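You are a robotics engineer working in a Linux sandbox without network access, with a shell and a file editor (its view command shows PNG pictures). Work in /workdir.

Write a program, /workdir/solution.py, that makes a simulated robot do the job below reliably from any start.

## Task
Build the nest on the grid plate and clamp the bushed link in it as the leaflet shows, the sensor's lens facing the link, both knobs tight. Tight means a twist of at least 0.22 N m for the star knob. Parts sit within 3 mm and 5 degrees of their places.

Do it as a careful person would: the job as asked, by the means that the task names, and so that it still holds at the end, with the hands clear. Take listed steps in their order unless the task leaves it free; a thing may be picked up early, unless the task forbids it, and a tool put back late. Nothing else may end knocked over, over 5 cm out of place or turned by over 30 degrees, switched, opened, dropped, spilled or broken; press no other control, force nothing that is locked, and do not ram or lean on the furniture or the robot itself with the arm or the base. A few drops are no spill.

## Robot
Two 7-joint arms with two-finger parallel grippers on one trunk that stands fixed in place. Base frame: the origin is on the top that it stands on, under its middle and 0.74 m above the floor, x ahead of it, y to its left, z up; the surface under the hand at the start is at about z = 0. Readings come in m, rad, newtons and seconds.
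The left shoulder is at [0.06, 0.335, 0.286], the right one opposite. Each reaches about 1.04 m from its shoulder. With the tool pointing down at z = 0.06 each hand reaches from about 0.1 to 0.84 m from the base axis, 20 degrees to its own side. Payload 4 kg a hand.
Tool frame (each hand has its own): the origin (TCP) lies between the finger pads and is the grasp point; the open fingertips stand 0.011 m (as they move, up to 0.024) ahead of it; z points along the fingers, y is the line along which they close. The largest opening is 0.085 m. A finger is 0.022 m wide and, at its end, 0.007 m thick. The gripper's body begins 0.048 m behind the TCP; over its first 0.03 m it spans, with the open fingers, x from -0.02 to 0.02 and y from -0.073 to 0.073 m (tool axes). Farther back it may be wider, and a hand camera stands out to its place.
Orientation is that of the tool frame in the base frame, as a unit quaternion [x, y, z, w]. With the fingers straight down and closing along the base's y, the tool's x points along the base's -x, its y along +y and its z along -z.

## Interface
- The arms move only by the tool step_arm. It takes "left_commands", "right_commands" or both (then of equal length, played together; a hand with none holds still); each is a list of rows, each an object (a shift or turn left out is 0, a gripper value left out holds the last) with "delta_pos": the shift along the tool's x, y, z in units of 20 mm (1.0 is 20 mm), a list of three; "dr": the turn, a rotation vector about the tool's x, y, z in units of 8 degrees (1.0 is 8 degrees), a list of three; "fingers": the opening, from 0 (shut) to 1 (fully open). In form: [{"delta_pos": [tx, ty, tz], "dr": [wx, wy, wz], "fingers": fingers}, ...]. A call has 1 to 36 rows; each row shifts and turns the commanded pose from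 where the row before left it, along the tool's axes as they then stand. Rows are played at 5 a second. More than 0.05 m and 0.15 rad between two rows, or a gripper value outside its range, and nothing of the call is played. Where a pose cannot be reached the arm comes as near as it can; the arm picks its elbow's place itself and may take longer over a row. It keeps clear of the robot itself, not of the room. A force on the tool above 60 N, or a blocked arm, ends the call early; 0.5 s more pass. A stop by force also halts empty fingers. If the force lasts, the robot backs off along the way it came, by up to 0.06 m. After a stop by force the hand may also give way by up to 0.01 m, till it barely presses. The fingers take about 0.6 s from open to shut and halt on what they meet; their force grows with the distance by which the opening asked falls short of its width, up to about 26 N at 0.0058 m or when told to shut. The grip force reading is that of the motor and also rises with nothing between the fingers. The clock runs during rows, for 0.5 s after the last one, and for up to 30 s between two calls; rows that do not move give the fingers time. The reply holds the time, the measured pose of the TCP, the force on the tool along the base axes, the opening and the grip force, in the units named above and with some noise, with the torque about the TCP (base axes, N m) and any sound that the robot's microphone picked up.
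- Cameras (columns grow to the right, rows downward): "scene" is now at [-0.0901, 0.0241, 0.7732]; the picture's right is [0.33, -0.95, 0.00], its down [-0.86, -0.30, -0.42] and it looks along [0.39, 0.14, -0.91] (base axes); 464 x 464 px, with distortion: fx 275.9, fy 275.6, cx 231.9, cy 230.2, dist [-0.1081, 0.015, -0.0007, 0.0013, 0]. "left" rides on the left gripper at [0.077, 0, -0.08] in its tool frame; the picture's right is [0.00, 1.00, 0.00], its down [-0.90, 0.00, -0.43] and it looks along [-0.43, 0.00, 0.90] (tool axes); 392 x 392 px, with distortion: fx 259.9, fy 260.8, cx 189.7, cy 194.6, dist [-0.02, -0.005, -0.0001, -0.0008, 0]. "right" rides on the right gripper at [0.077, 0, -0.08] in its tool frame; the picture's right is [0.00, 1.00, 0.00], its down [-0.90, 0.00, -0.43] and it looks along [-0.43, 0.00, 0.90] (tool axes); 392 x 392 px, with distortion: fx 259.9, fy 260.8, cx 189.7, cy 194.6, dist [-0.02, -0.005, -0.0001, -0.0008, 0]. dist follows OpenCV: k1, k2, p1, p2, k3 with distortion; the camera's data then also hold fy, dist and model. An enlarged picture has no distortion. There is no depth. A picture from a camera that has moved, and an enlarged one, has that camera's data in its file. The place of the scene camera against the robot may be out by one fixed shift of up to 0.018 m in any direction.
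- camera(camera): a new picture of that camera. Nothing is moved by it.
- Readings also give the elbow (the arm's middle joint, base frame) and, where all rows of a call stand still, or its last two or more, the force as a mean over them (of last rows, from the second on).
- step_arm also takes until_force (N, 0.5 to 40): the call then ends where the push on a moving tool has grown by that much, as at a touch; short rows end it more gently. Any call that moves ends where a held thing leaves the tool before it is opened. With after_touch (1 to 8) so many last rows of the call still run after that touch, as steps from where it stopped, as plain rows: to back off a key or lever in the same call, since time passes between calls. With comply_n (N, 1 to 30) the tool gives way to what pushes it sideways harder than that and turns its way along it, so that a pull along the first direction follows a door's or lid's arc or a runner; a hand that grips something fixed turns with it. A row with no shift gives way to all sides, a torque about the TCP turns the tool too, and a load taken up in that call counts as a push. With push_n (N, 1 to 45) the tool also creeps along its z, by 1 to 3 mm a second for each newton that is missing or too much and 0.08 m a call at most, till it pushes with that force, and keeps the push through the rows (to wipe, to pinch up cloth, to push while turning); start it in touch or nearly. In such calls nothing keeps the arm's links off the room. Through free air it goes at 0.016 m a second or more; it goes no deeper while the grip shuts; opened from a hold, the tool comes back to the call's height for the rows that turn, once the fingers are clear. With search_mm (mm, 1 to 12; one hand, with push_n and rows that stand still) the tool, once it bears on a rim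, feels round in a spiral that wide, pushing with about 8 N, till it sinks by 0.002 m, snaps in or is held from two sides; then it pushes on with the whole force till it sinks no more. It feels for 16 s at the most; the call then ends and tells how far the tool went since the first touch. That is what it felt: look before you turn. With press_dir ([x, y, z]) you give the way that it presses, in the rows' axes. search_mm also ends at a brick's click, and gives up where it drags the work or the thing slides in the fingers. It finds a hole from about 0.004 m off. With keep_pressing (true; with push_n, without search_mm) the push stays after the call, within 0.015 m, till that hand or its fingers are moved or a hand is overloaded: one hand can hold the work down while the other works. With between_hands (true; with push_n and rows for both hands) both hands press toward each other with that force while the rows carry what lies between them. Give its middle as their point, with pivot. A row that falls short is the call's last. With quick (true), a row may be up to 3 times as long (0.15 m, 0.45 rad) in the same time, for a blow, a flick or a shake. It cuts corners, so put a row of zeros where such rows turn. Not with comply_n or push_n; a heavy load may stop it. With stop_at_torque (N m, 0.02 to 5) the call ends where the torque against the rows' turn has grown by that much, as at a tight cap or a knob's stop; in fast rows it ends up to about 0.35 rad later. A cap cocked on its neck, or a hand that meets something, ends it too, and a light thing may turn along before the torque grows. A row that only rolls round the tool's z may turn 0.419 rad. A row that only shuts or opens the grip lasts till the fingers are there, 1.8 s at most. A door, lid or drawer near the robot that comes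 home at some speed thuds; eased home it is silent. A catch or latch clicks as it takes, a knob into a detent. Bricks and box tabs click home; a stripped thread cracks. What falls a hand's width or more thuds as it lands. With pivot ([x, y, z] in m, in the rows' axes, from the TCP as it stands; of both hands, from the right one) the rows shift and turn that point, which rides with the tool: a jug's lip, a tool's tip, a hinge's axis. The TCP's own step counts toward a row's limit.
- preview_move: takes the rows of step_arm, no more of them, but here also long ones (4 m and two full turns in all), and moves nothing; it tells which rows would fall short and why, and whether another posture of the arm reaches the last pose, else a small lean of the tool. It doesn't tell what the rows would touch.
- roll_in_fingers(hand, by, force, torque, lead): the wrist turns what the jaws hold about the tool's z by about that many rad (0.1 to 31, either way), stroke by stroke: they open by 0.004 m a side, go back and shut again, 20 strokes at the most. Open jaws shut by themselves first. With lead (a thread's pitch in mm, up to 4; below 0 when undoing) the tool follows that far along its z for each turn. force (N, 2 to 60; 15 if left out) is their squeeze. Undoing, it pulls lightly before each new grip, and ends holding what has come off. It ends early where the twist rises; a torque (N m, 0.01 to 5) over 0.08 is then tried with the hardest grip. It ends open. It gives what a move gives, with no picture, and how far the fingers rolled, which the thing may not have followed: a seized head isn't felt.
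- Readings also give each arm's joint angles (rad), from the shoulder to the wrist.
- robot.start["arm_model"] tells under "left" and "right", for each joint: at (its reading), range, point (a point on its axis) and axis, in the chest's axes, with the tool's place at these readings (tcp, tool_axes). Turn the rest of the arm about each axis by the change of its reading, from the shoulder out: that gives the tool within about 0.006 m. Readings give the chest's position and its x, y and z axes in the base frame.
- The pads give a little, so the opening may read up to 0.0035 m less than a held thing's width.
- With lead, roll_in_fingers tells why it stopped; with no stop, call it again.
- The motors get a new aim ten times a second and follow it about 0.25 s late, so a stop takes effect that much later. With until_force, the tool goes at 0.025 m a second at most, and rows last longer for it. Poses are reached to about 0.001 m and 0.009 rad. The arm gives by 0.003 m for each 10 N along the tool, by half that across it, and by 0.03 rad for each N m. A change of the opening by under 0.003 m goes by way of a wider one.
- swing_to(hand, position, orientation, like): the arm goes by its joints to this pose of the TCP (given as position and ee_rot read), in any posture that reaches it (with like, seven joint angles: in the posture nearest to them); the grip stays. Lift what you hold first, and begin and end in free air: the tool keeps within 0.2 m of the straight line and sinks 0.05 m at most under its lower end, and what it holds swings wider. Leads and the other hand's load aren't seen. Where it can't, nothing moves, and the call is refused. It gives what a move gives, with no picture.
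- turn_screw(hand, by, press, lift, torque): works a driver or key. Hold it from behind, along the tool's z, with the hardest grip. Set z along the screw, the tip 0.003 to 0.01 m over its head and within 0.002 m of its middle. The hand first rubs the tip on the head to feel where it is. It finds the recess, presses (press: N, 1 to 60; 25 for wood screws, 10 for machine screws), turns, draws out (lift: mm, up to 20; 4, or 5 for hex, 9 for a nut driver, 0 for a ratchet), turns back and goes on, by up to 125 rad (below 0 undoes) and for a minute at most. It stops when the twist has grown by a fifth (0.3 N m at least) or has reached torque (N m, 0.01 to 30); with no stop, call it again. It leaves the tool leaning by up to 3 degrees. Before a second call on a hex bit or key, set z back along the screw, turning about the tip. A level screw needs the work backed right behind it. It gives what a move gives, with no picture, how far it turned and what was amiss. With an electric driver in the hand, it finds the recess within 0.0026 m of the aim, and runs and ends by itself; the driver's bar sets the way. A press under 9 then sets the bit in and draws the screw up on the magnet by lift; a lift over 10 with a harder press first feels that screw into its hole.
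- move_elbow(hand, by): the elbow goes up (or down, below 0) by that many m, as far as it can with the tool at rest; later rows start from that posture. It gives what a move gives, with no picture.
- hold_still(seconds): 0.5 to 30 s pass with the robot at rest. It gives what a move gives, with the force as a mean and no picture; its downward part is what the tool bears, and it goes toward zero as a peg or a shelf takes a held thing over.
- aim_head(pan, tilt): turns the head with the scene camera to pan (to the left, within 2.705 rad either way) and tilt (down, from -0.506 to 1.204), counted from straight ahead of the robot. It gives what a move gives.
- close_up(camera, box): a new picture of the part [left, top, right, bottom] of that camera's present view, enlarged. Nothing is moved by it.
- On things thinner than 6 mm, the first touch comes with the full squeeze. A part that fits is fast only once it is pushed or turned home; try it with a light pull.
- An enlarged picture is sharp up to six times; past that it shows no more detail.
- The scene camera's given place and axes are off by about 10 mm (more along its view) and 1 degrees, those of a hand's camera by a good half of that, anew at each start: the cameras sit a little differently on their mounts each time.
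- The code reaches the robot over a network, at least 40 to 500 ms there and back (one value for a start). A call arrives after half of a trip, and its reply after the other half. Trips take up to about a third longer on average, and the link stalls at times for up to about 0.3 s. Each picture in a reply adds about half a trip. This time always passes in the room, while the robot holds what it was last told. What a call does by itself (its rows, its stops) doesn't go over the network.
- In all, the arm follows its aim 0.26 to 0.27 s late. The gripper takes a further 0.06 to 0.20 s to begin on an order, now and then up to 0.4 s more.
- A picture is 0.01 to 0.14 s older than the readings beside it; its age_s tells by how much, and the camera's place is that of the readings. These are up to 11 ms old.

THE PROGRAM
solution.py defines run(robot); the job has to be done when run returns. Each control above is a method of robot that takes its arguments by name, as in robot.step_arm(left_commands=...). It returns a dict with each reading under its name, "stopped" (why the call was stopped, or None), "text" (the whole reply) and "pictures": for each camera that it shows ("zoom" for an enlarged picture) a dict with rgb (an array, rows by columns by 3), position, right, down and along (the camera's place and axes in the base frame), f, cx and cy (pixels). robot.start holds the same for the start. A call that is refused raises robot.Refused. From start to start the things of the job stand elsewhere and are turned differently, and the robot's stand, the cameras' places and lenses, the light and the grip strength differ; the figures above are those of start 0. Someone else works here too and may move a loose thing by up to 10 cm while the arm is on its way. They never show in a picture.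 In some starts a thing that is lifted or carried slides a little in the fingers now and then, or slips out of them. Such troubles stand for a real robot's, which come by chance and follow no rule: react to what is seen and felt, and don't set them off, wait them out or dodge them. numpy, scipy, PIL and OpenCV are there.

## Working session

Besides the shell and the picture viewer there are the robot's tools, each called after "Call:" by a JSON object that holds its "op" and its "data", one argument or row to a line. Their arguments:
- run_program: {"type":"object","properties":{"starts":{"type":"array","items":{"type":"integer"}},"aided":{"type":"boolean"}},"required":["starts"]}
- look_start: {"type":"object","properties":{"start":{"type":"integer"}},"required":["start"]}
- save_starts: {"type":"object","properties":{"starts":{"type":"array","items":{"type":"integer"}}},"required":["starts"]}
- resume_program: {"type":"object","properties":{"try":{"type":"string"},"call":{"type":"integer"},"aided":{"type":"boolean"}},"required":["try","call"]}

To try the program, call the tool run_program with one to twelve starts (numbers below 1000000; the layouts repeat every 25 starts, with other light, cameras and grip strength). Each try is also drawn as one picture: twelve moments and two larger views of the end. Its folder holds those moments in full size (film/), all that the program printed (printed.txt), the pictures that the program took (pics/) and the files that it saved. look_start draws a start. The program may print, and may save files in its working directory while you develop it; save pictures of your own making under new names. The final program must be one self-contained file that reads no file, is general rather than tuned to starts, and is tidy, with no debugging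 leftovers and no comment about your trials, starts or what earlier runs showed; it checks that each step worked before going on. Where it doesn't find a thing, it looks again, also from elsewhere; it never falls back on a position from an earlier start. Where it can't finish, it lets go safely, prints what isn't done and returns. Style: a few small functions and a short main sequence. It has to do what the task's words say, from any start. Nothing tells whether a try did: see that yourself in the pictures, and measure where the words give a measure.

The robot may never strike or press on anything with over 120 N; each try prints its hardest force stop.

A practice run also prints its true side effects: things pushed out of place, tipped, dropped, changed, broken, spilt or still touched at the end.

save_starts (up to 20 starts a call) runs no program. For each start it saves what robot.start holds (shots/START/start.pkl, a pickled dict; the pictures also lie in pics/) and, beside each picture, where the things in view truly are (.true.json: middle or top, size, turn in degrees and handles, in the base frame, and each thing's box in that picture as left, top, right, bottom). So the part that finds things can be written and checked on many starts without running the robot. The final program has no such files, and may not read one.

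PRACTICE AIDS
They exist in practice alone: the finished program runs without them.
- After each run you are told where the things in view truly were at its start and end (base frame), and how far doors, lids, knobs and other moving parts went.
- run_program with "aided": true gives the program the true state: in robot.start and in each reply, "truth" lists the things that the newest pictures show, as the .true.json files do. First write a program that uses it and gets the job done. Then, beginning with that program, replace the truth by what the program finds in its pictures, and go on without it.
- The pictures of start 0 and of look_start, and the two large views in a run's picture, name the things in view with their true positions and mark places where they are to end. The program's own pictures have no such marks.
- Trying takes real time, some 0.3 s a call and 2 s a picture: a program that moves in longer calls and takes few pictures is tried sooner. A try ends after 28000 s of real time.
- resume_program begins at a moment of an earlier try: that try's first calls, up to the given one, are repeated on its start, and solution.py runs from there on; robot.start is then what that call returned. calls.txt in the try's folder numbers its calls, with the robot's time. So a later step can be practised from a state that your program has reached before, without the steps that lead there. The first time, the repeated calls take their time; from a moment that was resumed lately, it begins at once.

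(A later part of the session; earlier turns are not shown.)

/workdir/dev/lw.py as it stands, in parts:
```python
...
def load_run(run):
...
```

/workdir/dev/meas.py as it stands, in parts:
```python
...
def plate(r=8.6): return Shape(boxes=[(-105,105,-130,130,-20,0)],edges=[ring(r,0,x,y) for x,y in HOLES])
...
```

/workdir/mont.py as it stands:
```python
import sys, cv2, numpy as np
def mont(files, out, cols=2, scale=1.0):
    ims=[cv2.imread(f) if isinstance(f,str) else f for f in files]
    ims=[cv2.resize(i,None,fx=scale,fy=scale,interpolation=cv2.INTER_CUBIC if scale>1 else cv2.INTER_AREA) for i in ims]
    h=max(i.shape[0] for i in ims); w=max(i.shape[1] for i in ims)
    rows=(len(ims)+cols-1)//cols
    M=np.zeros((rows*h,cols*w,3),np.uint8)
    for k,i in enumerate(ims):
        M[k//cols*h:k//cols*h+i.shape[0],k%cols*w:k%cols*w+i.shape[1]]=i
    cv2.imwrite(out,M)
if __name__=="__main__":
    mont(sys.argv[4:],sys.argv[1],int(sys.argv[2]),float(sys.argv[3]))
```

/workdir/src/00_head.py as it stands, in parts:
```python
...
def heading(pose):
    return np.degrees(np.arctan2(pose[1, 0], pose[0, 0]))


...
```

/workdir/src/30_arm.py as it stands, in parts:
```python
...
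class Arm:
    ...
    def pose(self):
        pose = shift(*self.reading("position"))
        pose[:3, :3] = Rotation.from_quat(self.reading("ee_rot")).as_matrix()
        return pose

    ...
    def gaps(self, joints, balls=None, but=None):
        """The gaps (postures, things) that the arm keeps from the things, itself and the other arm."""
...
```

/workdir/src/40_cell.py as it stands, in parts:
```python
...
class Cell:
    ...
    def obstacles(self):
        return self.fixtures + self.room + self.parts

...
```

```bash
cd /workdir && cat src/65_search.py src/70_plan.py dev/rec.py dev/x5.py dev/t9.py dev/lw.py dev/ed.py
```

```text
# ---------------------------------------------------------------- keeping track of the loose things

def close_up(camera, thing):
    return camera.look(thing.middle, thing.shape.radius + 0.012)


def confirm(cell, camera, view):
    """Checks the loose things that a view shows: updates their poses, forgets those that are gone."""
    for part in [part for part in cell.parts if not part.placed]:
        view.things = [thing for thing in cell.obstacles() if thing is not part]
        if view.scale(part.middle) < 500 or in_sight(view, part) < (0.35 if part.kind == "board" else 0.7):
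            continue
        share, seen = refit(cell, part, [view], 2 * MM if part.upright else 0.5 * MM)
        doubtful = share < SURE or apart(seen.pose, part.pose) > 3 * MM or not filled([view], seen)
        if doubtful and part.shape.radius < 0.1:
            share, seen = refit(cell, part, [close_up(camera, part)], 3 * MM if part.upright else 0.5 * MM)
        if share < FAINT:
            note(f"The {part.kind} is no longer where it was.")
            cell.lose(part)
        elif part.upright and share > SURE and (doubtful or seen.sharpness > part.sharpness):
            part.pose, part.sharpness = seen.pose, seen.sharpness


def study(cell, camera, view):
    """Checks the known things against a view, then looks in it for missing ones that stand upright."""
    confirm(cell, camera, view)
    for kinds in (["board"], ["stand"], ["link", "strap"], ["bush", "knob", "sensor", "pin", "pad", "washer", "post"]):
        readings = [recognise(cell, [view], kind, seed, True)
                    for kind in kinds if kind in cell.missing() for seed in seeds(cell, view, kind)]
        for share, thing in sorted(filter(None, readings), key=lambda reading: -reading.share):
            view.things = cell.obstacles()
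            if share > LIKELY and thing.kind in cell.missing() and plausible(cell, [view], thing):
                if thing.shape.radius < 0.1:
                    share, thing = refit(cell, thing, [close_up(camera, thing)], 2 * MM, COARSE[1:])
                if share > (LIKELY if thing.kind == "stand" else SURE):
                    cell.parts.append(thing)


def vantage(cell, target, distance, unlike=None):
    """Brings a hand's camera to where it sees round the target, from another side than unlike."""
    spots = target + distance * np.array([(0, 0, 0.05), (0.1, 0, 0.05), (-0.1, 0, 0.05), (0, 0.1, 0.05), (0, -0.1, 0.05)])
    others = [thing for thing in cell.obstacles() if np.linalg.norm(thing.middle - target) > 0.01]
    effort = lambda arm: abs(np.linalg.norm(target - arm.linkage.points[0]) - 0.4) + 0.2 * arm.parked
    for arm in sorted(cell.arms, key=effort):
        poses, choices = viewpoints(arm, target, range(-180, 180, 20), (-15, 0, 15, 30), (distance, distance + 0.06))
        eyes = (poses @ CAMERA)[:, :3, 3]
        hidden = np.mean([np.any([thing.hides(eyes, spot) for thing in others], 0) for spot in spots], 0)
        costs = 10 * hidden + (choices[:, 1] / 20) ** 2 + 15 * (choices[:, 2] - distance)
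        if unlike is not None:
            costs += 10 * ramp(unit(eyes - target) @ unit(unlike - target), 0.6, 1)
        if take_viewpoint(arm, poses, costs):
            return arm
    return None


def two_views(cell, target, reach):
    """Close views of a place from two sides, as far as the arms can get there."""
    views = []
    for _ in range(2):
        arm = vantage(cell, target, 0.16 + reach, views[0].eye if views else None)
        if arm:
            views.append(arm.look(target, reach))
    return views


def inspect(cell, guess):
    """Looks closely at what may be a thing in any attitude, and notes it if it is."""
    if guess.kind not in cell.missing() or embedded(cell, guess):
        return
    views = two_views(cell, guess.middle, guess.shape.radius + 0.025)
    if len(views) < 2:
        return
    readings = [refit(cell, guess, views, 5 * MM, WIDE)] * (not guess.upright)
    for kind in sorted(cell.missing(), key=lambda kind: kind != guess.kind):
        if KINDS[kind].tint == KINDS[guess.kind].tint:
            readings += [recognise(cell, views, kind, guess.middle, upright) for upright in {True, guess.upright}]
    readings = [reading for reading in readings if reading and plausible(cell, views, reading.thing)]
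    best = max(readings, key=lambda reading: reading.share + 0.04 * reading.thing.upright, default=None)
    if best and best.share > LIKELY:
        cell.parts.append(best.thing)


def suspects(cell, camera, views):
    """Readings of the views' unexplained patches as missing things in any attitude, the best first."""
    readings = []
    for kind in sorted(cell.missing(), key=lambda kind: len(attitudes(kind, False))):
        patches, tried = [(view, seed) for view in views for seed in seeds(cell, view, kind)[:4]], []
        for view, seed in patches:
            explained = any(share > SURE and thing.hides(seed[None], view.eye, -5 * MM)[0] for share, thing in readings)
            if explained or sum(np.linalg.norm(seed - other) < 0.02 for other in tried) > 1:
                continue
            tried.append(seed)
            reading = recognise(cell, [view], kind, seed, KINDS[kind].tint == "blue")
            if reading and reading.share > LIKELY:
                readings.append(refit(cell, reading.thing, [close_up(camera, reading.thing)], 3 * MM))
    return sorted(readings, key=lambda reading: -reading.share)


def trail_views(cell, trails):
    """Views of the places where things got lost."""
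    for trail in trails:
        arm = vantage(cell, trail * (1, 1, 0) + 0.02 * UP, 0.3)
        if arm:
            yield arm, [arm.look()]


def bench_views(cell, distance, overview, most):
    """Views that cover the bench: an overview in tiles, then the hands' views of what it leaves out."""
    points = bench_points(cell, 0.03).reshape(-1, 3) + 0.015 * UP
    spans = np.linalg.norm(points[:, None] - points, axis=-1)
    unseen = np.exp(-np.sum((local(cell.plate.pose, points)[:, :2] / (0.4, 0.7)) ** 2, 1))
    for count in range(most):
        if overview and count == 0:
            for arm in cell.arms:
                arm.park()
            camera, views = cell, [cell.look(place(cell.plate.pose, np.array([x, y, -0.02])), 0.22)
                                   for y in (0.42, 0.15, -0.15, -0.42) for x in (0.17, -0.15)]
        else:
            unseen *= clearance(np.c_[points, 0 * unseen][:, None], cell.obstacles()).min(1) > 0.01
            gains = np.exp(-(spans / (0.35 * distance)) ** 2) @ unseen
            if gains.max() < 1:
                return
            unseen[spans[gains.argmax()] < 0.2 * distance] = 0
            camera = vantage(cell, points[gains.argmax()], distance)
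            views = [camera.look()] if camera else []
        yield camera, views
        for view in views:
            view.things = cell.fixtures + cell.room
            unseen[view.sees(points, 0.01) & view.sees(points + 0.03 * UP, 0.01)] = 0


def search(cell, thorough):
    """Looks for the missing things: where they got lost, all over the bench, then from closer."""
    trails, cell.trails = cell.trails, []
    sweeps = [trail_views(cell, trails), bench_views(cell, 0.34, True, 9)]
    for sweep in sweeps + [bench_views(cell, 0.26, False, 22)] * thorough:
        doubts = []
        for camera, views in sweep if cell.missing() else ():
            for view in views:
                study(cell, camera, view)
            readings = suspects(cell, camera, views)
            doubts += [reading for reading in readings if FAINT < reading.share < SURE]
            for reading in readings:
                if reading.share >= SURE:
                    inspect(cell, reading.thing)
            if not cell.missing():
                break
        for reading in sorted(doubts, key=lambda reading: -reading.share)[:4]:
            inspect(cell, reading.thing)
    cell.trails = []


# ---------------------------------------------------------------- planning grips

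ROUND = range(0, 360, 15)
HOVER = 0.05


def across(width, height, bites, yaws=(0,), cost=0.0, along=0):
    """Grips on a level line through a part (mm). Bites tell how far the tips reach past the line."""
    return [(turn("z", yaw) @ shift(along * MM, 0, height * MM), width * MM, bite * MM, cost + 1.2 * rank)
            for yaw in yaws for rank, bite in enumerate(bites)]


def endwise(length):
    """Grips on the two ends of a part that lies."""
    return [(shift(z=length * MM / 2) @ turn("x", 90), length * MM, bite * MM, cost) for bite, cost in ((7, 5), (3, 7))]


GRIPS = {
    "pad": across(23.8, 27, (9, 6, 3)) + across(23.8, 19, (4,), cost=3) + endwise(38),
    "pin": across(23.8, 27, (9, 6, 3)) + across(23.8, 19, (4,), cost=3) + endwise(60),
    "post": across(19.8, 42, (11, 6, 3)) + across(19.8, 30, (6, 3), cost=1.5) + endwise(54),
    "sensor": across(21.6, 48, (11, 7, 4), (90, 270)) + across(21.6, 30, (6, 3), (90, 270), 2)
              + across(19.8, 48, (9, 4), (0, 180), 3) + across(19.8, 28, (6, 3), (0, 180), 4) + endwise(60),
    "link": across(48, 27, (8, 5), (90, 270)) + across(48, 27, (8,), (45, 135, 225, 315), 1),
    "bush": across(35.8, 31, (4, 2)) + across(28.2, 12, (6,), cost=4) + endwise(35),
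    "strap": across(24, 7, (4.5, 3), (90,)) + across(24, 7, (4.5,), (90,), 3, 25) + across(24, 7, (4.5,), (90,), 3, -25),
    "washer": across(26, 4, (2.8, 2)),
    "knob": across(33.4, 15, (6, 3)) + across(33.4, 19, (2,), cost=2),
}
# The turns about its own axis that make no difference to gripping or seating a part.
SPINS = {kind: [0] if kind in ("sensor", "link") else [0, 180] if kind == "strap" else ROUND for kind in GRIPS}

Hold = namedtuple("Hold", "cost pose width opening tilt")      # pose: the tool's in the part's frame
Goals = namedtuple("Goals", "poses costs seats")               # seats: how many of the first are the seat
Plan = namedtuple("Plan", "cost part arm hold spin")


@cache
def swept_balls(width, opening):
    """The gripper's bulk as it comes to a part and shuts on it."""
    return gripper_balls(opening) + (0, 0, tip_ahead(width) - tip_ahead(opening), 0)


@cache
def holds(kind):
    """The ways to hold a part that keep the open fingers off the part itself, best first."""
    found, itself = [], [Thing(kind, np.eye(4))]
    tilts = [(tilt, DOWN @ turn("y", tilt)) for tilt in range(-180, 180, 10)]
    for line, width, bite, cost in GRIPS[kind]:
        for play, play_cost in ((10 * MM, 0), (5 * MM, 1.5)):
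            options = [Hold(cost + play_cost + 1.5 * bool(aside) + abs(tilt) / 100,
                            line @ turned @ shift(aside, 0, bite - tip_ahead(width)), width, width + play, tilt)
                       for tilt, turned in tilts for aside in (0, 5 * MM, -5 * MM)]
            balls = carried(swept_balls(width, width + play), np.array([hold.pose for hold in options]))
            found += [hold for hold, gap in zip(options, clearance(balls, itself)) if gap > 1.5 * MM]
    return sorted(found, key=lambda hold: hold.cost)


def crowding(gaps, far=0.02):
    """The cost of passing close to things; without end where a gap is too small."""
    cost = lambda gap: (3 * MM / np.clip(gap, 1e-4, far)) ** 1.5
    return np.sum(np.where(gaps > 0.7 * MM, cost(gaps) - cost(far), np.inf), -1)


def hand_costs(cell, part, hold, tools, limits):
    """The costs of coming to the tool poses from above, as far as the gripper alone goes."""
    things, balls = [thing for thing in cell.obstacles() if thing is not part], swept_balls(hold.width, hold.opening)
    slants = np.degrees(np.arccos(np.clip(-tools[:, 2, 2], -1, 1)))
    costs = np.where(slants < 72, (slants / 35) ** 2 + (tools[:, 2, 1] / 0.3) ** 2, np.inf)
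    gaps = np.full((len(tools), len(things)), 0.02)
    for height in (0, 0.012, 0.03):
        good = np.flatnonzero(costs + crowding(gaps) < limits)
        if not len(good):
            break
        gaps[good] = np.minimum(gaps[good], clearance(carried(balls, shift(z=height) @ tools[good]), things, 0.02))
    return costs + crowding(gaps)


def arm_costs(arm, part, hold, tools, costs, limit):
    """Adds what the arm's posture costs, for the cheaper ones of the tool poses."""
    costs = costs + failure_costs(arm, tools)
    good = np.flatnonzero(costs < limit)
    good, result = good[np.argsort(costs[good])[:48]], np.full(len(tools), np.inf)
    if len(good):
        joints, reached = arm.linkage.solve(tools[good])
        easy = reached & (costs[good] + strain(joints) < limit)
        good, joints = good[easy], joints[easy]
    if len(good):
        above, reached = arm.linkage.solve(shift(z=HOVER) @ tools[good], joints)
        balls = swept_balls(hold.width, hold.opening)
        gaps = arm.gaps(np.vstack([joints, above]), balls[balls[:, 3] > 24 * MM], part)
        extra = (crowding(gaps / 4, 0.01).reshape(2, -1).max(0) + np.maximum(strain(joints), strain(above))
                 + 0.1 * np.abs(joints - arm.joints).max(1))
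        result[good] = np.where(reached, costs[good] + extra, np.inf)
    return result


def best_goal(arm, part, hold, goals, limit):
    """The cost and the index of the best goal for a part that is held so."""
    extras = goals.costs.copy()
    if part.kind == "knob" and (np.hypot(*place(hold.pose, 0.015 * UP)[:2]) > 2 * MM or lean(hold.pose) < 177):
        extras[:goals.seats] = np.inf       # the wrist can only turn a knob that lies on its axis
    tools = goals.poses @ hold.pose
    costs = arm_costs(arm, part, hold, tools, extras + hand_costs(arm.cell, part, hold, tools, limit - extras), limit)
    return costs.min(), costs.argmin()


def plan_transfer(cell, part, goals, limit=70.0):
    """The best way to take the part so that it can be brought to one of the goals, or None."""
    spins = np.array([turn("z", spin) for spin in SPINS[part.kind]])
    best = None
    for hold in holds(part.kind):
        spare = limit - hold.cost - goals.costs.min() - 0.5
        if spare < 0:
            break
        tools = part.pose @ spins @ hold.pose
        hand = hand_costs(cell, part, hold, tools, spare)
        for arm in cell.arms if hand.min() < spare else ():
            starts = hold.cost + 0.3 * arm.parked + arm_costs(arm, part, hold, tools, hand, spare)
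            if starts.min() + goals.costs.min() < limit:
                cost = starts.min() + best_goal(arm, part, hold, goals, limit - starts.min())[0]
                if cost < limit:
                    limit, best = cost, Plan(cost, part, arm, hold, spins[starts.argmin()])
    return best


def free_spots(cell, part):
    """A few open places on the bench, handy for the arms and not far from the part."""
    points = bench_points(cell, 0.025).reshape(-1, 3)
    x, y, _ = local(cell.plate.pose, points).T
    things = [thing for thing in cell.obstacles()[1:] if thing is not part]
    gaps = clearance(np.c_[points + 0.02 * UP, 0 * x][:, None], things, 0.25).min(1) - part.shape.radius
    reaches = [np.linalg.norm(points[:, :2] - arm.linkage.points[0, :2], axis=1) for arm in cell.arms]
    costs = (np.linalg.norm(points - part.middle, axis=1) + 2 * np.min(np.abs(np.array(reaches) - 0.42), 0)
             + 10 * np.maximum(0.08 - gaps, 0))
    costs[(gaps < 0.012) | (points[:, 2] > 0) | (x < -0.28) | (x > 0.3) | (np.abs(y) > 0.5)] = np.inf
    spots = []
    while len(spots) < 5 and np.isfinite(costs.min()):
        spots.append(points[costs.argmin()])
        costs[np.linalg.norm(points - spots[-1], axis=1) < 0.12] = np.inf
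    return spots


def goals_for(cell, part, seat, detour_cost):
    """Where a part may be brought: to its seat, or else onto the bench, upright or on its side."""
    options = [(seat @ turn("z", spin), 0) for spin in (SPINS[part.kind] if seat is not None else ())]
    seats = len(options)
    rests = [(resting(part.kind, turn("z", yaw)), detour_cost) for yaw in ROUND]
    if part.kind not in ("link", "strap", "washer"):
        rests += [(resting(part.kind, turn("z", yaw) @ turn("y", 90) @ turn("z", spin)), 2 * detour_cost)
                  for yaw in range(0, 360, 30) for spin in (range(0, 360, 90) if part.kind == "sensor" else ROUND)]
    options += [(shift(*spot) @ pose, cost + 0.5 * rank) for rank, spot in enumerate(free_spots(cell, part))
                for pose, cost in rests]
    return Goals(np.array([pose for pose, _ in options]), np.array([cost for _, cost in options], float), seats)

# ---- dev only
import pickle as _pk, time as _tm
np.set_printoptions(suppress=True,linewidth=200,precision=3)
LOG=[]; TRUTH={}
def _keep(cam,v,cell):
    v.cam=cam
    LOG.append(dict(cam=cam,tag=TAG[0],pic=LASTPIC[0],given=v.given.copy(),pose=v.pose.copy(),tool=getattr(v,'tool',None),t=cell.readings['t'],
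        rd={k:x for k,x in cell.readings.items() if k not in('pictures','arm_model','text')},
        things=[(t.kind,t.pose.copy(),t.placed,t.upright) for t in cell.obstacles()],white=v.white,
        grips={a.side:(a.load.kind,a.grip.copy()) for a in cell.arms if a.load is not None}))
    return v
TAG=['']; LASTPIC=[None]
_pic=Cell.picture
def _p(self,*a,**k):
    LASTPIC[0]=_pic(self,*a,**k); return LASTPIC[0]
Cell.picture=_p
_al=Arm.look
Arm.look=lambda self,*a,**k:_keep(self.side,_al(self,*a,**k),self.cell)
_cl=Cell.look
Cell.look=lambda self,*a,**k:_keep('scene',_cl(self,*a,**k),self)
_tr=Arm.travel
def _travel(self,goal,joints=None,*a,**k):
    t=self.cell.readings['t']; _tr(self,goal,joints,*a,**k)
    dbg('  travel',self.side,goal[:3,3],'off %.1f'%(self.off(goal)*1000),'dt %.1f'%(self.cell.readings['t']-t),'' if joints is None else 'dq %.2f'%np.abs(joints-self.reading('joint angles')).max())
Arm.travel=_travel
DBG=open('debug.txt','w'); T0=_tm.time(); CELL=[None]
def dbg(*a): print('%5.0f %5.0f %3d'%(_tm.time()-T0,CELL[0].readings['t'] if CELL[0] else 0,len(LOG)),*a,file=DBG,flush=True)
_ci=Cell.__init__
def _init(self,robot): _ci(self,robot); CELL[0]=self
Cell.__init__=_init
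def note(text): dbg('NOTE',text)
def brief(x):
    if isinstance(x,Thing): return '%s%s l%.0f h%.0f'%(x.kind,np.round(x.middle*1000,1),lean(x.pose),heading(x.pose))
    if isinstance(x,Reading): return '%.2f %s'%(x.share,brief(x.thing))
    if isinstance(x,(list,tuple)): return '['+', '.join(map(brief,x))+']'
    if isinstance(x,Arm): return x.side
    if isinstance(x,(str,bool,int,type(None))): return str(x)
    if isinstance(x,float): return '%.4g'%x
    if type(x).__name__=='Plan': return 'plan %s %s cost %.1f tilt %d w%.0f open %.0f'%(brief(x.part),x.arm.side,x.cost,x.hold.tilt,x.hold.width*1000,x.hold.opening*1000)
    return ''
def traced(name,enter=True):
    f=globals()[name]
    def g(*a,**k):
        old=TAG[0]
        if enter: TAG[0]=name; dbg('>',name,*[brief(x) for x in a])
        try: r=f(*a,**k)
        finally: TAG[0]=old
        if r is not None: dbg('<',name,brief(r))
        return r
    globals()[name]=g
def save(cell,**k):
    _pk.dump(dict(log=LOG,mounts={a.side:a.mount for a in cell.arms},scene=cell.mount,plate=cell.plate.pose,start=cell.robot.start,final=[(t.kind,t.pose,t.placed,t.upright) for t in cell.obstacles()],**k),open('log.pkl','wb'))
for n in ('calibrate','calibrate_scene','inspect','suspects','search'): traced(n)
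_st=study
def study(cell,camera,view):
    old=list(cell.parts); _st(cell,camera,view); dbg('study',view.cam,brief([p for p in cell.parts if p not in old]),cell.missing())
_in=inspect
def inspect(cell,g):
    old=list(cell.parts); _in(cell,g); dbg('  inspected',brief([p for p in cell.parts if p not in old]))
def run(robot):
    cell=Cell(robot)
    try:
        get_bearings(cell); search(cell,True)
        print('missing',cell.missing(),'t',cell.readings['t'],_tm.time()-T0)
    finally:
        save(cell)
exec(open('/workdir/dev/load.py').read()); exec(open('/workdir/dev/lw.py').read())
def prep(run):
    d,V=load_run(run); cell=d['cell']; cell.parts=d['T']
    if run=='009_start6':
        cell.parts.append(recognise(cell,V[75:77],'post',np.array([.43,.53,.02]),False).thing)
    for a,sg in zip(cell.arms,(1,-1)): a.rest=np.array([a.linkage.axes[0,2]*sg*np.radians(80),0,0,2,0,1.14,0])
    return cell
if __name__=='__main__':
  for run in sys.argv[1:]:
    cell=prep(run); print(run,end=' '); T0=time.time()
    for kind,s in SEATS:
        seat=cell.plate.pose@s; t0=time.time(); best=None
        for p in [p for p in cell.of_kind(kind) if not p.placed]:
            g=goals_for(cell,p,seat,12); pl=plan_transfer(cell,p,g,best[0].cost if best else 70.)
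            if pl: best=pl,g
        if not best:
            p=[p for p in cell.of_kind(kind) if not p.placed][0]; print('\n  NONE',kind,p.middle,round(lean(p.pose)),'%.0fs'%(time.time()-t0))
        else:
            pl,g=best; p=pl.part; c,i=best_goal(pl.arm,p,pl.hold,g,70)
            if pl.cost>7: print('\n  ',kind,p.middle,'lean %.0f'%lean(p.pose),pl.arm.side,'cost %.1f end %.1f tilt %d w %.0f+%.0f'%(pl.cost,c,pl.hold.tilt,pl.hold.width*1000,(pl.hold.opening-pl.hold.width)*1000),'seat' if i<g.seats else 'stage %.0f %s'%(lean(g.poses[i]),g.poses[i][:2,3]),'%.0fs'%(time.time()-t0))
            else: print('%.0f%s'%(pl.cost,pl.arm.side[0]),end=' ')
        p.pose=seat; p.placed=True
    print('total %.0fs'%(time.time()-T0))
class R0: pass
def load_run(run):
    d=pickle.load(open(f'/workdir/runs/{run}/log.pkl','rb')); out=[]
    r=R0(); r.start=d['start']; cell=Cell(r); cell.plate=Thing('plate',d['plate']); d['cell']=cell
    cell.room=[cell.plate if k=='plate' else Thing(k,p) for k,p,*_ in d['final'][5:] if k not in KINDS]
    cell.mount=d['scene']
    for a in cell.arms: a.mount=d['mounts'][a.side]
    d['T']=[Thing(k,p,u) for k,p,pl,u in d['final'] if k in KINDS]
    for i,e in enumerate(d['log']):
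        v=View(e['pic']); v.e=e; v.i=i; v.tag=e['tag']; v.cam=e['cam']; v.zoom=not np.any(v.dist); cell.readings.update(e['rd'])
        v.given=e['given']; v.pose=e['pose']; v.white=e['white']
        if e['cam']=='scene': v.limbs=np.vstack([a.limbs() for a in cell.arms])
        else:
            a=cell.arms[e['cam']=='right']; v.tool=e['tool']
            v.hand=[fingers(v.tool,a.opening)]; v.limbs=np.vstack([a.linkage.limb_balls(a.joints[None])[0,:12],a.other.limbs()])
        out.append(v)
    return d,out
def wide(V): return [v for v in V if v.tag in('search','vantage') and (not v.zoom or v.cam=='scene' and v.focal[0]<1300)]
def crop(v,thing,items=None,size=300,span=None):
    span=span or thing.shape.radius*1.5+.01; k=size/(2*span*v.scale(thing.middle)); u=v.project(thing.middle)
    M=np.array([[k,0,size/2-k*u[0]],[0,k,size/2-k*u[1]]]); im=cv2.warpAffine(v.rgb[...,::-1].astype(np.uint8),M,(size,size),flags=cv2.INTER_CUBIC)
    for t in ([thing] if items is None else items):
        for p in seen_outline(v,t.shape,t.pose)[1]: cv2.circle(im,tuple(np.round(M@np.r_[p,1]).astype(int)),1,(255,0,255),-1)
    return im
def label(im,t):
    cv2.putText(im,t,(2,14),cv2.FONT_HERSHEY_SIMPLEX,.45,(0,0,0),3); cv2.putText(im,t,(2,14),cv2.FONT_HERSHEY_SIMPLEX,.45,(255,255,255),1); return im

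def sub(p,old,new,cnt=1):
    p='/workdir/src/'+p if '/' not in p else p
    s=open(p).read(); assert old in s,(p,old); open(p,'w').write(s.replace(old,new,cnt))
def cut(p,a,b,new):
    p='/workdir/src/'+p if '/' not in p else p
    s=open(p).read(); i=s.index(a); j=s.index(b,i) if b else len(s); open(p,'w').write(s[:i]+new+s[j:])
```

View /workdir/start0/pics/000_scene.png

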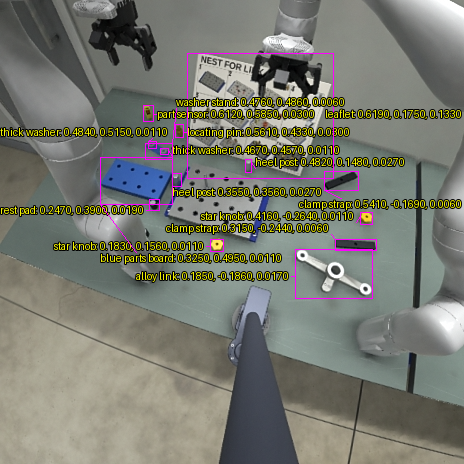

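```bash
cd /workdir && cat dev/x3.py dev/load.py dev/truth.py; ls runs; ls runs/009_start13; cat runs/009_start13/debug.txt; cat runs/009_start13/calls.txt | head -30
```

```text
exec(open('/workdir/dev/truth.py').read())
ENTRY={'pad':14,'pin':14,'post':14,'sensor':14,'link':22,'bush':25.5,'strap':28,'washer':16,'knob':10}
def gather(cell):
    for t in cell.readings.get('truth',[]):
        x=truth_thing(t)
        if x and not any(p.kind==x.kind and apart(p.pose,x.pose)<.015 for p in cell.parts): cell.parts.append(x)
def st(arm,name,goal=None):
    r=arm.cell.readings
    e='' if goal is None else 'err %s %s'%(np.round((arm.pose[:3,3]-goal[:3,3])*1000,2),np.round(np.degrees(twist_of(arm.pose@inverse(goal))[3:]),2))
    print('    ',name,'t',r['t'],e,'F',r[arm.side+'_force'],'T',r[arm.side+'_torque'],'open',r[arm.side+'_opening'],r[arm.side+'_finger_force'],r['stopped'],flush=True)
def pick(cell,part,plan):
    arm=plan.arm; arm.other.park()
    goal=part.pose@plan.spin@plan.hold.pose
    arm.travel(shift(z=HOVER)@goal,opening=plan.hold.opening)
    TAG[0]='hover '+part.kind
    arm.look()
    v=arm.look(part.middle,part.shape.radius+.015)
    new,share=fit(part.shape,part.pose,[v],level(.003,0 if len(SPINS[part.kind])>6 else .1))
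    print('    refit',(new[:3,3]-part.pose[:3,3])*1000,round(heading(new)-heading(part.pose),1),round(share,2)); part.pose=new
    goal=part.pose@plan.spin@plan.hold.pose
    arm.settle(shift(z=HOVER)@goal); st(arm,'hover',shift(z=HOVER)@goal)
    arm.glide(goal,step=.005,until_force=5,rests=2); st(arm,'down',goal)
    arm.settle(goal); st(arm,'settled',goal)
    arm.set_fingers(0); st(arm,'shut',goal)
    arm.load=part; arm.grip=inverse(arm.pose)@part.pose@plan.spin
    arm.glide(shift(z=HOVER)@goal,step=.01,rests=2); st(arm,'up')
    inhand(arm)
def inhand(arm):
    part=arm.load; pose=arm.pose@arm.grip
    TAG[0]='hand '+part.kind
    v=arm.look(place(pose,part.shape.middle),min(part.shape.radius+.012,.09))
    pose=v.tool@arm.grip
    new,share=fit(part.shape,pose,[v],[.003,.0005,.003,.01,.08,.08 if part.kind=='link' else 0],COARSE[1:],axes=v.tool)
    d=place(inverse(v.tool)@new,part.shape.middle)-place(arm.grip,part.shape.middle)
    print('    inhand',d*1000,np.degrees(twist_of(inverse(v.tool)@new@inverse(arm.grip))[3:]),round(share,2))
def put(cell,plan):
    arm=plan.arm; part=arm.load; e=ENTRY[part.kind]*MM
    goal=plan.target@inverse(arm.grip)
    arm.travel(shift(z=e+.025)@goal)
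    arm.settle(shift(z=e+.004)@goal); st(arm,'over',shift(z=e+.004)@goal)
    inhand(arm)
    arm.glide(shift(z=-.001)@goal,step=.002,until_force=6,rests=2); st(arm,'in',goal)
    print('      ',cell.readings['text'][:0])
    if part.kind=='knob':
        for k in range(4):
            r=cell.call('roll_in_fingers',hand=arm.side,by=20,force=20,torque=.35,lead=1.25); st(arm,'roll',goal); print(r['text'][:900])
            if r['stopped']: break
    elif arm.pose[2,3]-goal[2,3]>.0015:
        down=(arm.pose[:3,:3].T@-UP).tolist()
        arm.play([],rests=3,push_n=20,search_mm=3,press_dir=down); st(arm,'search',goal); print(cell.readings['text'][:700])
    arm.set_fingers(plan.hold.opening); st(arm,'open',goal)
    part.pose=plan.target; part.placed=True; arm.load=None
    arm.glide(shift(z=HOVER)@goal,step=.01,rests=2)
    TAG[0]='placed '+part.kind
    v=arm.look(part.middle,part.shape.radius+.015)
    new,share=fit(part.shape,part.pose,[v],[.001,.001,.003,.02,.02,0 if len(SPINS[part.kind])>6 else .1])
    print('    placed',(new[:3,3]-part.pose[:3,3])*1000,round(lean(new),1),round(heading(new)-heading(part.pose),1),round(share,2))
def run(robot):
    cell=Cell(robot); t0=_tm.time()
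    try:
        find_room(cell); gather(cell)
        L,R=cell.arms
        TAG[0]='cal'
        old=cell.plate.pose.copy()
        calibrate(R,0.03); calibrate(L,0.001)
        P=cell.plate.pose.copy()
        for f in cell.fixtures[-2:]: f.pose=shift(*(P[:3,3]-old[:3,3]))@f.pose
        cell.fixtures+=[Thing('stud',P@shift(x*MM,y*MM)) for x,y in STUDS]
        TAG[0]='survey'
        for X,Y in((.2,.33),(-.05,.42),(-.25,.3)):
            t=place(P,np.array([X,Y,-.02]))
            poses,ch=viewpoints(L,t,range(-120,121,30),(5,15,25),(.36,))
            if take_viewpoint(L,poses,((ch[:,1]-20)/10)**2): L.look(); gather(cell)
        L.park()
        TAG[0]='scene'
        cell.look(P[:3,3],.18)
        for X in(-.12,.18):
            for Y in(-.4,-.1,.2,.45): cell.look(place(P,np.array([X,Y,-.02])),.22); gather(cell)
        print([p.kind for p in cell.parts])
        for kind,s in SEATS:
            part=[p for p in cell.parts if p.kind==kind and not p.placed][0]
            plan=plan_transfer(cell,part,np.array([P@s@turn('z',a) for a in SPINS[kind]]),0 if kind=='knob' else 70)
            print(kind,part.pose[:3,3],plan.arm.side,'cost %.1f tilt %d'%(plan.cost,plan.hold.tilt),_tm.strftime('%H:%M:%S'))
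            pick(cell,part,plan); put(cell,plan)
        plan.arm.park()
    finally:
        save(cell); print('real',_tm.time()-t0,_tm.strftime('%H:%M:%S'),'\n'*60)
import glob,pickle,sys,json,time
sys.path.insert(0,'/workdir')
from mont import mont
for f in sorted(glob.glob('/workdir/src/[0-8]*.py')): exec(compile(open(f).read(),f,'exec'))
np.set_printoptions(suppress=True,linewidth=170,precision=3)
class Fake:
    def __init__(s,n): s.start=pickle.load(open(f'/workdir/shots/{n}/start.pkl','rb'))
def draw(v,items,k=2,im=None):
    if im is None: im=cv2.resize(v.rgb[...,::-1].astype(np.uint8),None,fx=k,fy=k,interpolation=cv2.INTER_CUBIC)
    for shape,pose in items:
        _,px,_=seen_outline(v,shape,pose)
        for u in px: cv2.circle(im,tuple(np.round((u+.5)*k-.5).astype(int)),1 if k>1.5 else 0,(255,0,255),-1)
    return im
NAMES={'pad':'pad','pin':'pin','post':'post','sensor':'sensor','link':'link','bush':'bush','strap':'strap','knob':'knob','washer':'washer','stand':'stand','board':'board'}
def truth_thing(t):
    k=t['name'].split()[-1]
    if k not in NAMES: return None
    c=np.array(t['centre']); yaw=t['yaw']; tilt=t.get('tilt',0)
    R=turn('z',yaw)
    if tilt>20: R=R@turn('y',tilt)
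    pose=shift(*c)@R@shift(*-SHAPES[k].middle)
    if tilt<=20: pose[2,3]=t['foot_top_z'][0] if 'foot_top_z' in t else 0
    return Thing(k,pose)
def truth_cell(s):
    cell=Cell(Fake(s)); find_room(cell)
    p=cell.plate.pose
    cell.plate.pose=shift(.2337,.191,.032)@turn('z',-45) if s==13 else shift(round((p[0,3]-.03)/.05)*.05+.03,round(p[1,3]/.05)*.05,.032)
    for f in cell.fixtures[-2:]: f.pose=shift(*(cell.plate.pose[:3,3]-p[:3,3]))@f.pose
    cell.fixtures+=[Thing('stud',cell.plate.pose@shift(x*MM,y*MM)) for x,y in STUDS]
    th={}
    for c in ('scene','left','right'):
        for t in json.load(open(f'/workdir/shots/{s}/pics/000_{c}.true.json'))['things']: th[(t['name'],tuple(t['centre']))]=t
    cell.parts=[x for x in map(truth_thing,th.values()) if x]
    if not any(x.kind=='board' for x in cell.parts): cell.parts.append(Thing('board',cell.plate.pose@shift(-.005,.295,-.032)@turn('z',90)))
    for a,sg in zip(cell.arms,(1,-1)): a.rest=np.array([a.linkage.axes[0,2]*sg*np.radians(80),0,0,2,0,1.14,0])
    return cell
002_start1
003_start0
004_start0
005_start0
006_start13
006_start7
006_start8
007_start0
007_start2
008_start0
009_start10
009_start13
009_start15
009_start17
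009_start6
009_start7
009_start8
calls.txt
debug.txt
film
film.png
log.pkl
pics
printed.txt
solution.py
    1     0   0 > calibrate right 0.03
    4     5   0   travel left [0.111 0.612 0.266] off 1.1 dt 4.8 dq 0.33
    6     7   0   travel right [0.257 0.2   0.272] off 0.6 dt 2.5 dq 0.01
   11    10   1   travel right [0.199 0.13  0.171] off 0.5 dt 2.8 dq 0.02
   16    14   2   travel right [0.306 0.117 0.188] off 0.4 dt 4.4 dq 0.29
   20    18   3   travel right [0.147 0.19  0.153] off 0.7 dt 3.0 dq 0.65
   25    24   4   travel right [0.193 0.141 0.155] off 0.5 dt 6.8 dq 0.41
   30    29   5   travel right [0.258 0.264 0.222] off 2.7 dt 4.9 dq 0.36
1 4.8 s step_arm
2 7.3 s step_arm
3 7.4 s camera
4 10.1 s step_arm
5 10.2 s camera
6 14.5 s step_arm
7 14.7 s camera
8 17.5 s step_arm
9 17.5 s camera
10 22.1 s step_arm
11 24.3 s move_elbow
12 24.3 s camera
13 29.2 s step_arm
14 29.2 s camera
```

```bash
cd /workdir && cat > dev/t10.py <<'E'
exec(open('/workdir/dev/load.py').read()); exec(open('/workdir/dev/lw.py').read())
d,V=load_run('009_start13'); cell=d['cell']
print(cell.plate.pose, heading(cell.plate.pose))
for t in cell.obstacles(): print(t.kind,t.pose[:3,3],heading(t.pose))
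L,R=cell.arms; L.rest=L.joints
for arm in cell.arms:
  side=np.sign(arm.linkage.points[0,1]); print(arm.side,arm.joints,arm.linkage.low,arm.linkage.high)
  az=(80, 100, 60, 120, 40, 20, 0, -20, -40,140,160)
  P=np.array([[arm.linkage.axes[0, 2] * side * np.radians(a), 0, 0, 2.0, 0, 1.14, 0] for a in az])
  print(np.c_[az,arm.gaps(P)])
E
OMP_NUM_THREADS=1 python3 dev/t10.py
```

```text
[[ 0.707  0.708 -0.     0.234]
 [-0.708  0.707 -0.     0.191]
 [ 0.     0.     1.     0.032]
 [ 0.     0.     0.     1.   ]] -45.034887689368304
slab [0. 0. 0.] 0.0
pole [0.  0.  0.1] 0.0
mast [0. 0. 0.] 14.610423775835992
shoulder [0.06 0.33 0.  ] 0.0
shoulder [ 0.06 -0.33  0.  ] 0.0
plate [0.234 0.191 0.032] -45.034887689368304
leaflet [0.373 0.107 0.01 ] -44.98338437912499
slab [ 0.486 -0.063  0.032] -44.8815409225539
stud [0.271 0.222 0.032] -44.8815409225539
stud [0.2   0.151 0.032] -44.8815409225539
left [-1.065 -0.007  0.333  2.009  0.002  1.138  0.   ] [-2.994 -2.139 -2.994  0.095 -2.994 -1.982 -2.994] [2.994 2.139 2.994 2.471 2.994 1.982 2.994]
[[ 80.      0.045   0.045   0.045   0.045   0.045   0.045   0.045   0.045   0.045   0.045   0.166   0.257]
 [100.      0.045   0.045   0.045   0.045   0.045   0.045   0.045   0.045   0.045   0.045   0.166   0.256]
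 [ 60.      0.045   0.045   0.045   0.045   0.045   0.045   0.045   0.045   0.045   0.045   0.166   0.258]
 [120.      0.045   0.045   0.045   0.045   0.045   0.045   0.045   0.045   0.045   0.045   0.166   0.254]
 [ 40.      0.045   0.045   0.045   0.045   0.045   0.045   0.045   0.045   0.045   0.045   0.166   0.258]
 [ 20.      0.045   0.045   0.045   0.045   0.045   0.045   0.045   0.045   0.045   0.045   0.166   0.241]
 [  0.      0.045   0.045   0.045   0.045   0.045   0.045   0.045   0.045   0.045   0.045   0.166   0.151]
 [-20.      0.045   0.045   0.045   0.045   0.045   0.045   0.045   0.045   0.045   0.045   0.166   0.046]
 [-40.      0.045   0.045   0.045   0.045   0.045   0.045   0.045   0.045   0.045   0.045   0.166  -0.052]
 [140.      0.045   0.045   0.045   0.045   0.045   0.045   0.045   0.045   0.045   0.045   0.166   0.252]
 [160.      0.045   0.045   0.045   0.045   0.045   0.045   0.045   0.045   0.045   0.045   0.166   0.251]]
right [ 1.464  0.89   0.4    0.792 -0.134  1.527 -1.686] [-2.994 -2.139 -2.994  0.095 -2.994 -1.982 -2.994] [2.994 2.139 2.994 2.471 2.994 1.982 2.994]
[[ 80.      0.045   0.045   0.045   0.045   0.045   0.045   0.045  -0.217   0.045   0.045   0.166   0.527]
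 [100.      0.045   0.045   0.045   0.045   0.045   0.045   0.045  -0.139   0.045   0.045   0.166   0.525]
 [ 60.      0.045   0.045   0.045   0.045   0.045   0.045   0.045  -0.269   0.045   0.045   0.166   0.529]
 [120.      0.045   0.045   0.045   0.045   0.045   0.045   0.045  -0.038   0.045   0.045   0.166   0.523]
 [ 40.      0.045   0.045   0.045   0.045   0.045   0.045   0.045  -0.28    0.045   0.045   0.166   0.53 ]
 [ 20.      0.045   0.045   0.045   0.045   0.045   0.045   0.045  -0.247   0.045   0.045   0.166   0.531]
 [  0.      0.045   0.045   0.045   0.045   0.045   0.045   0.045  -0.181   0.045   0.045   0.166   0.531]
 [-20.      0.045   0.045   0.045   0.045   0.045   0.045   0.027  -0.088   0.045   0.045   0.166   0.488]
 [-40.      0.045   0.045   0.045   0.045   0.045   0.045   0.027   0.012   0.045   0.045   0.166   0.379]
 [140.      0.045   0.045   0.045   0.045   0.045   0.045   0.045   0.045   0.045   0.045   0.166   0.522]
 [160.      0.045   0.045   0.045   0.045   0.045   0.045   0.045   0.045   0.045   0.045   0.166   0.521]]
```

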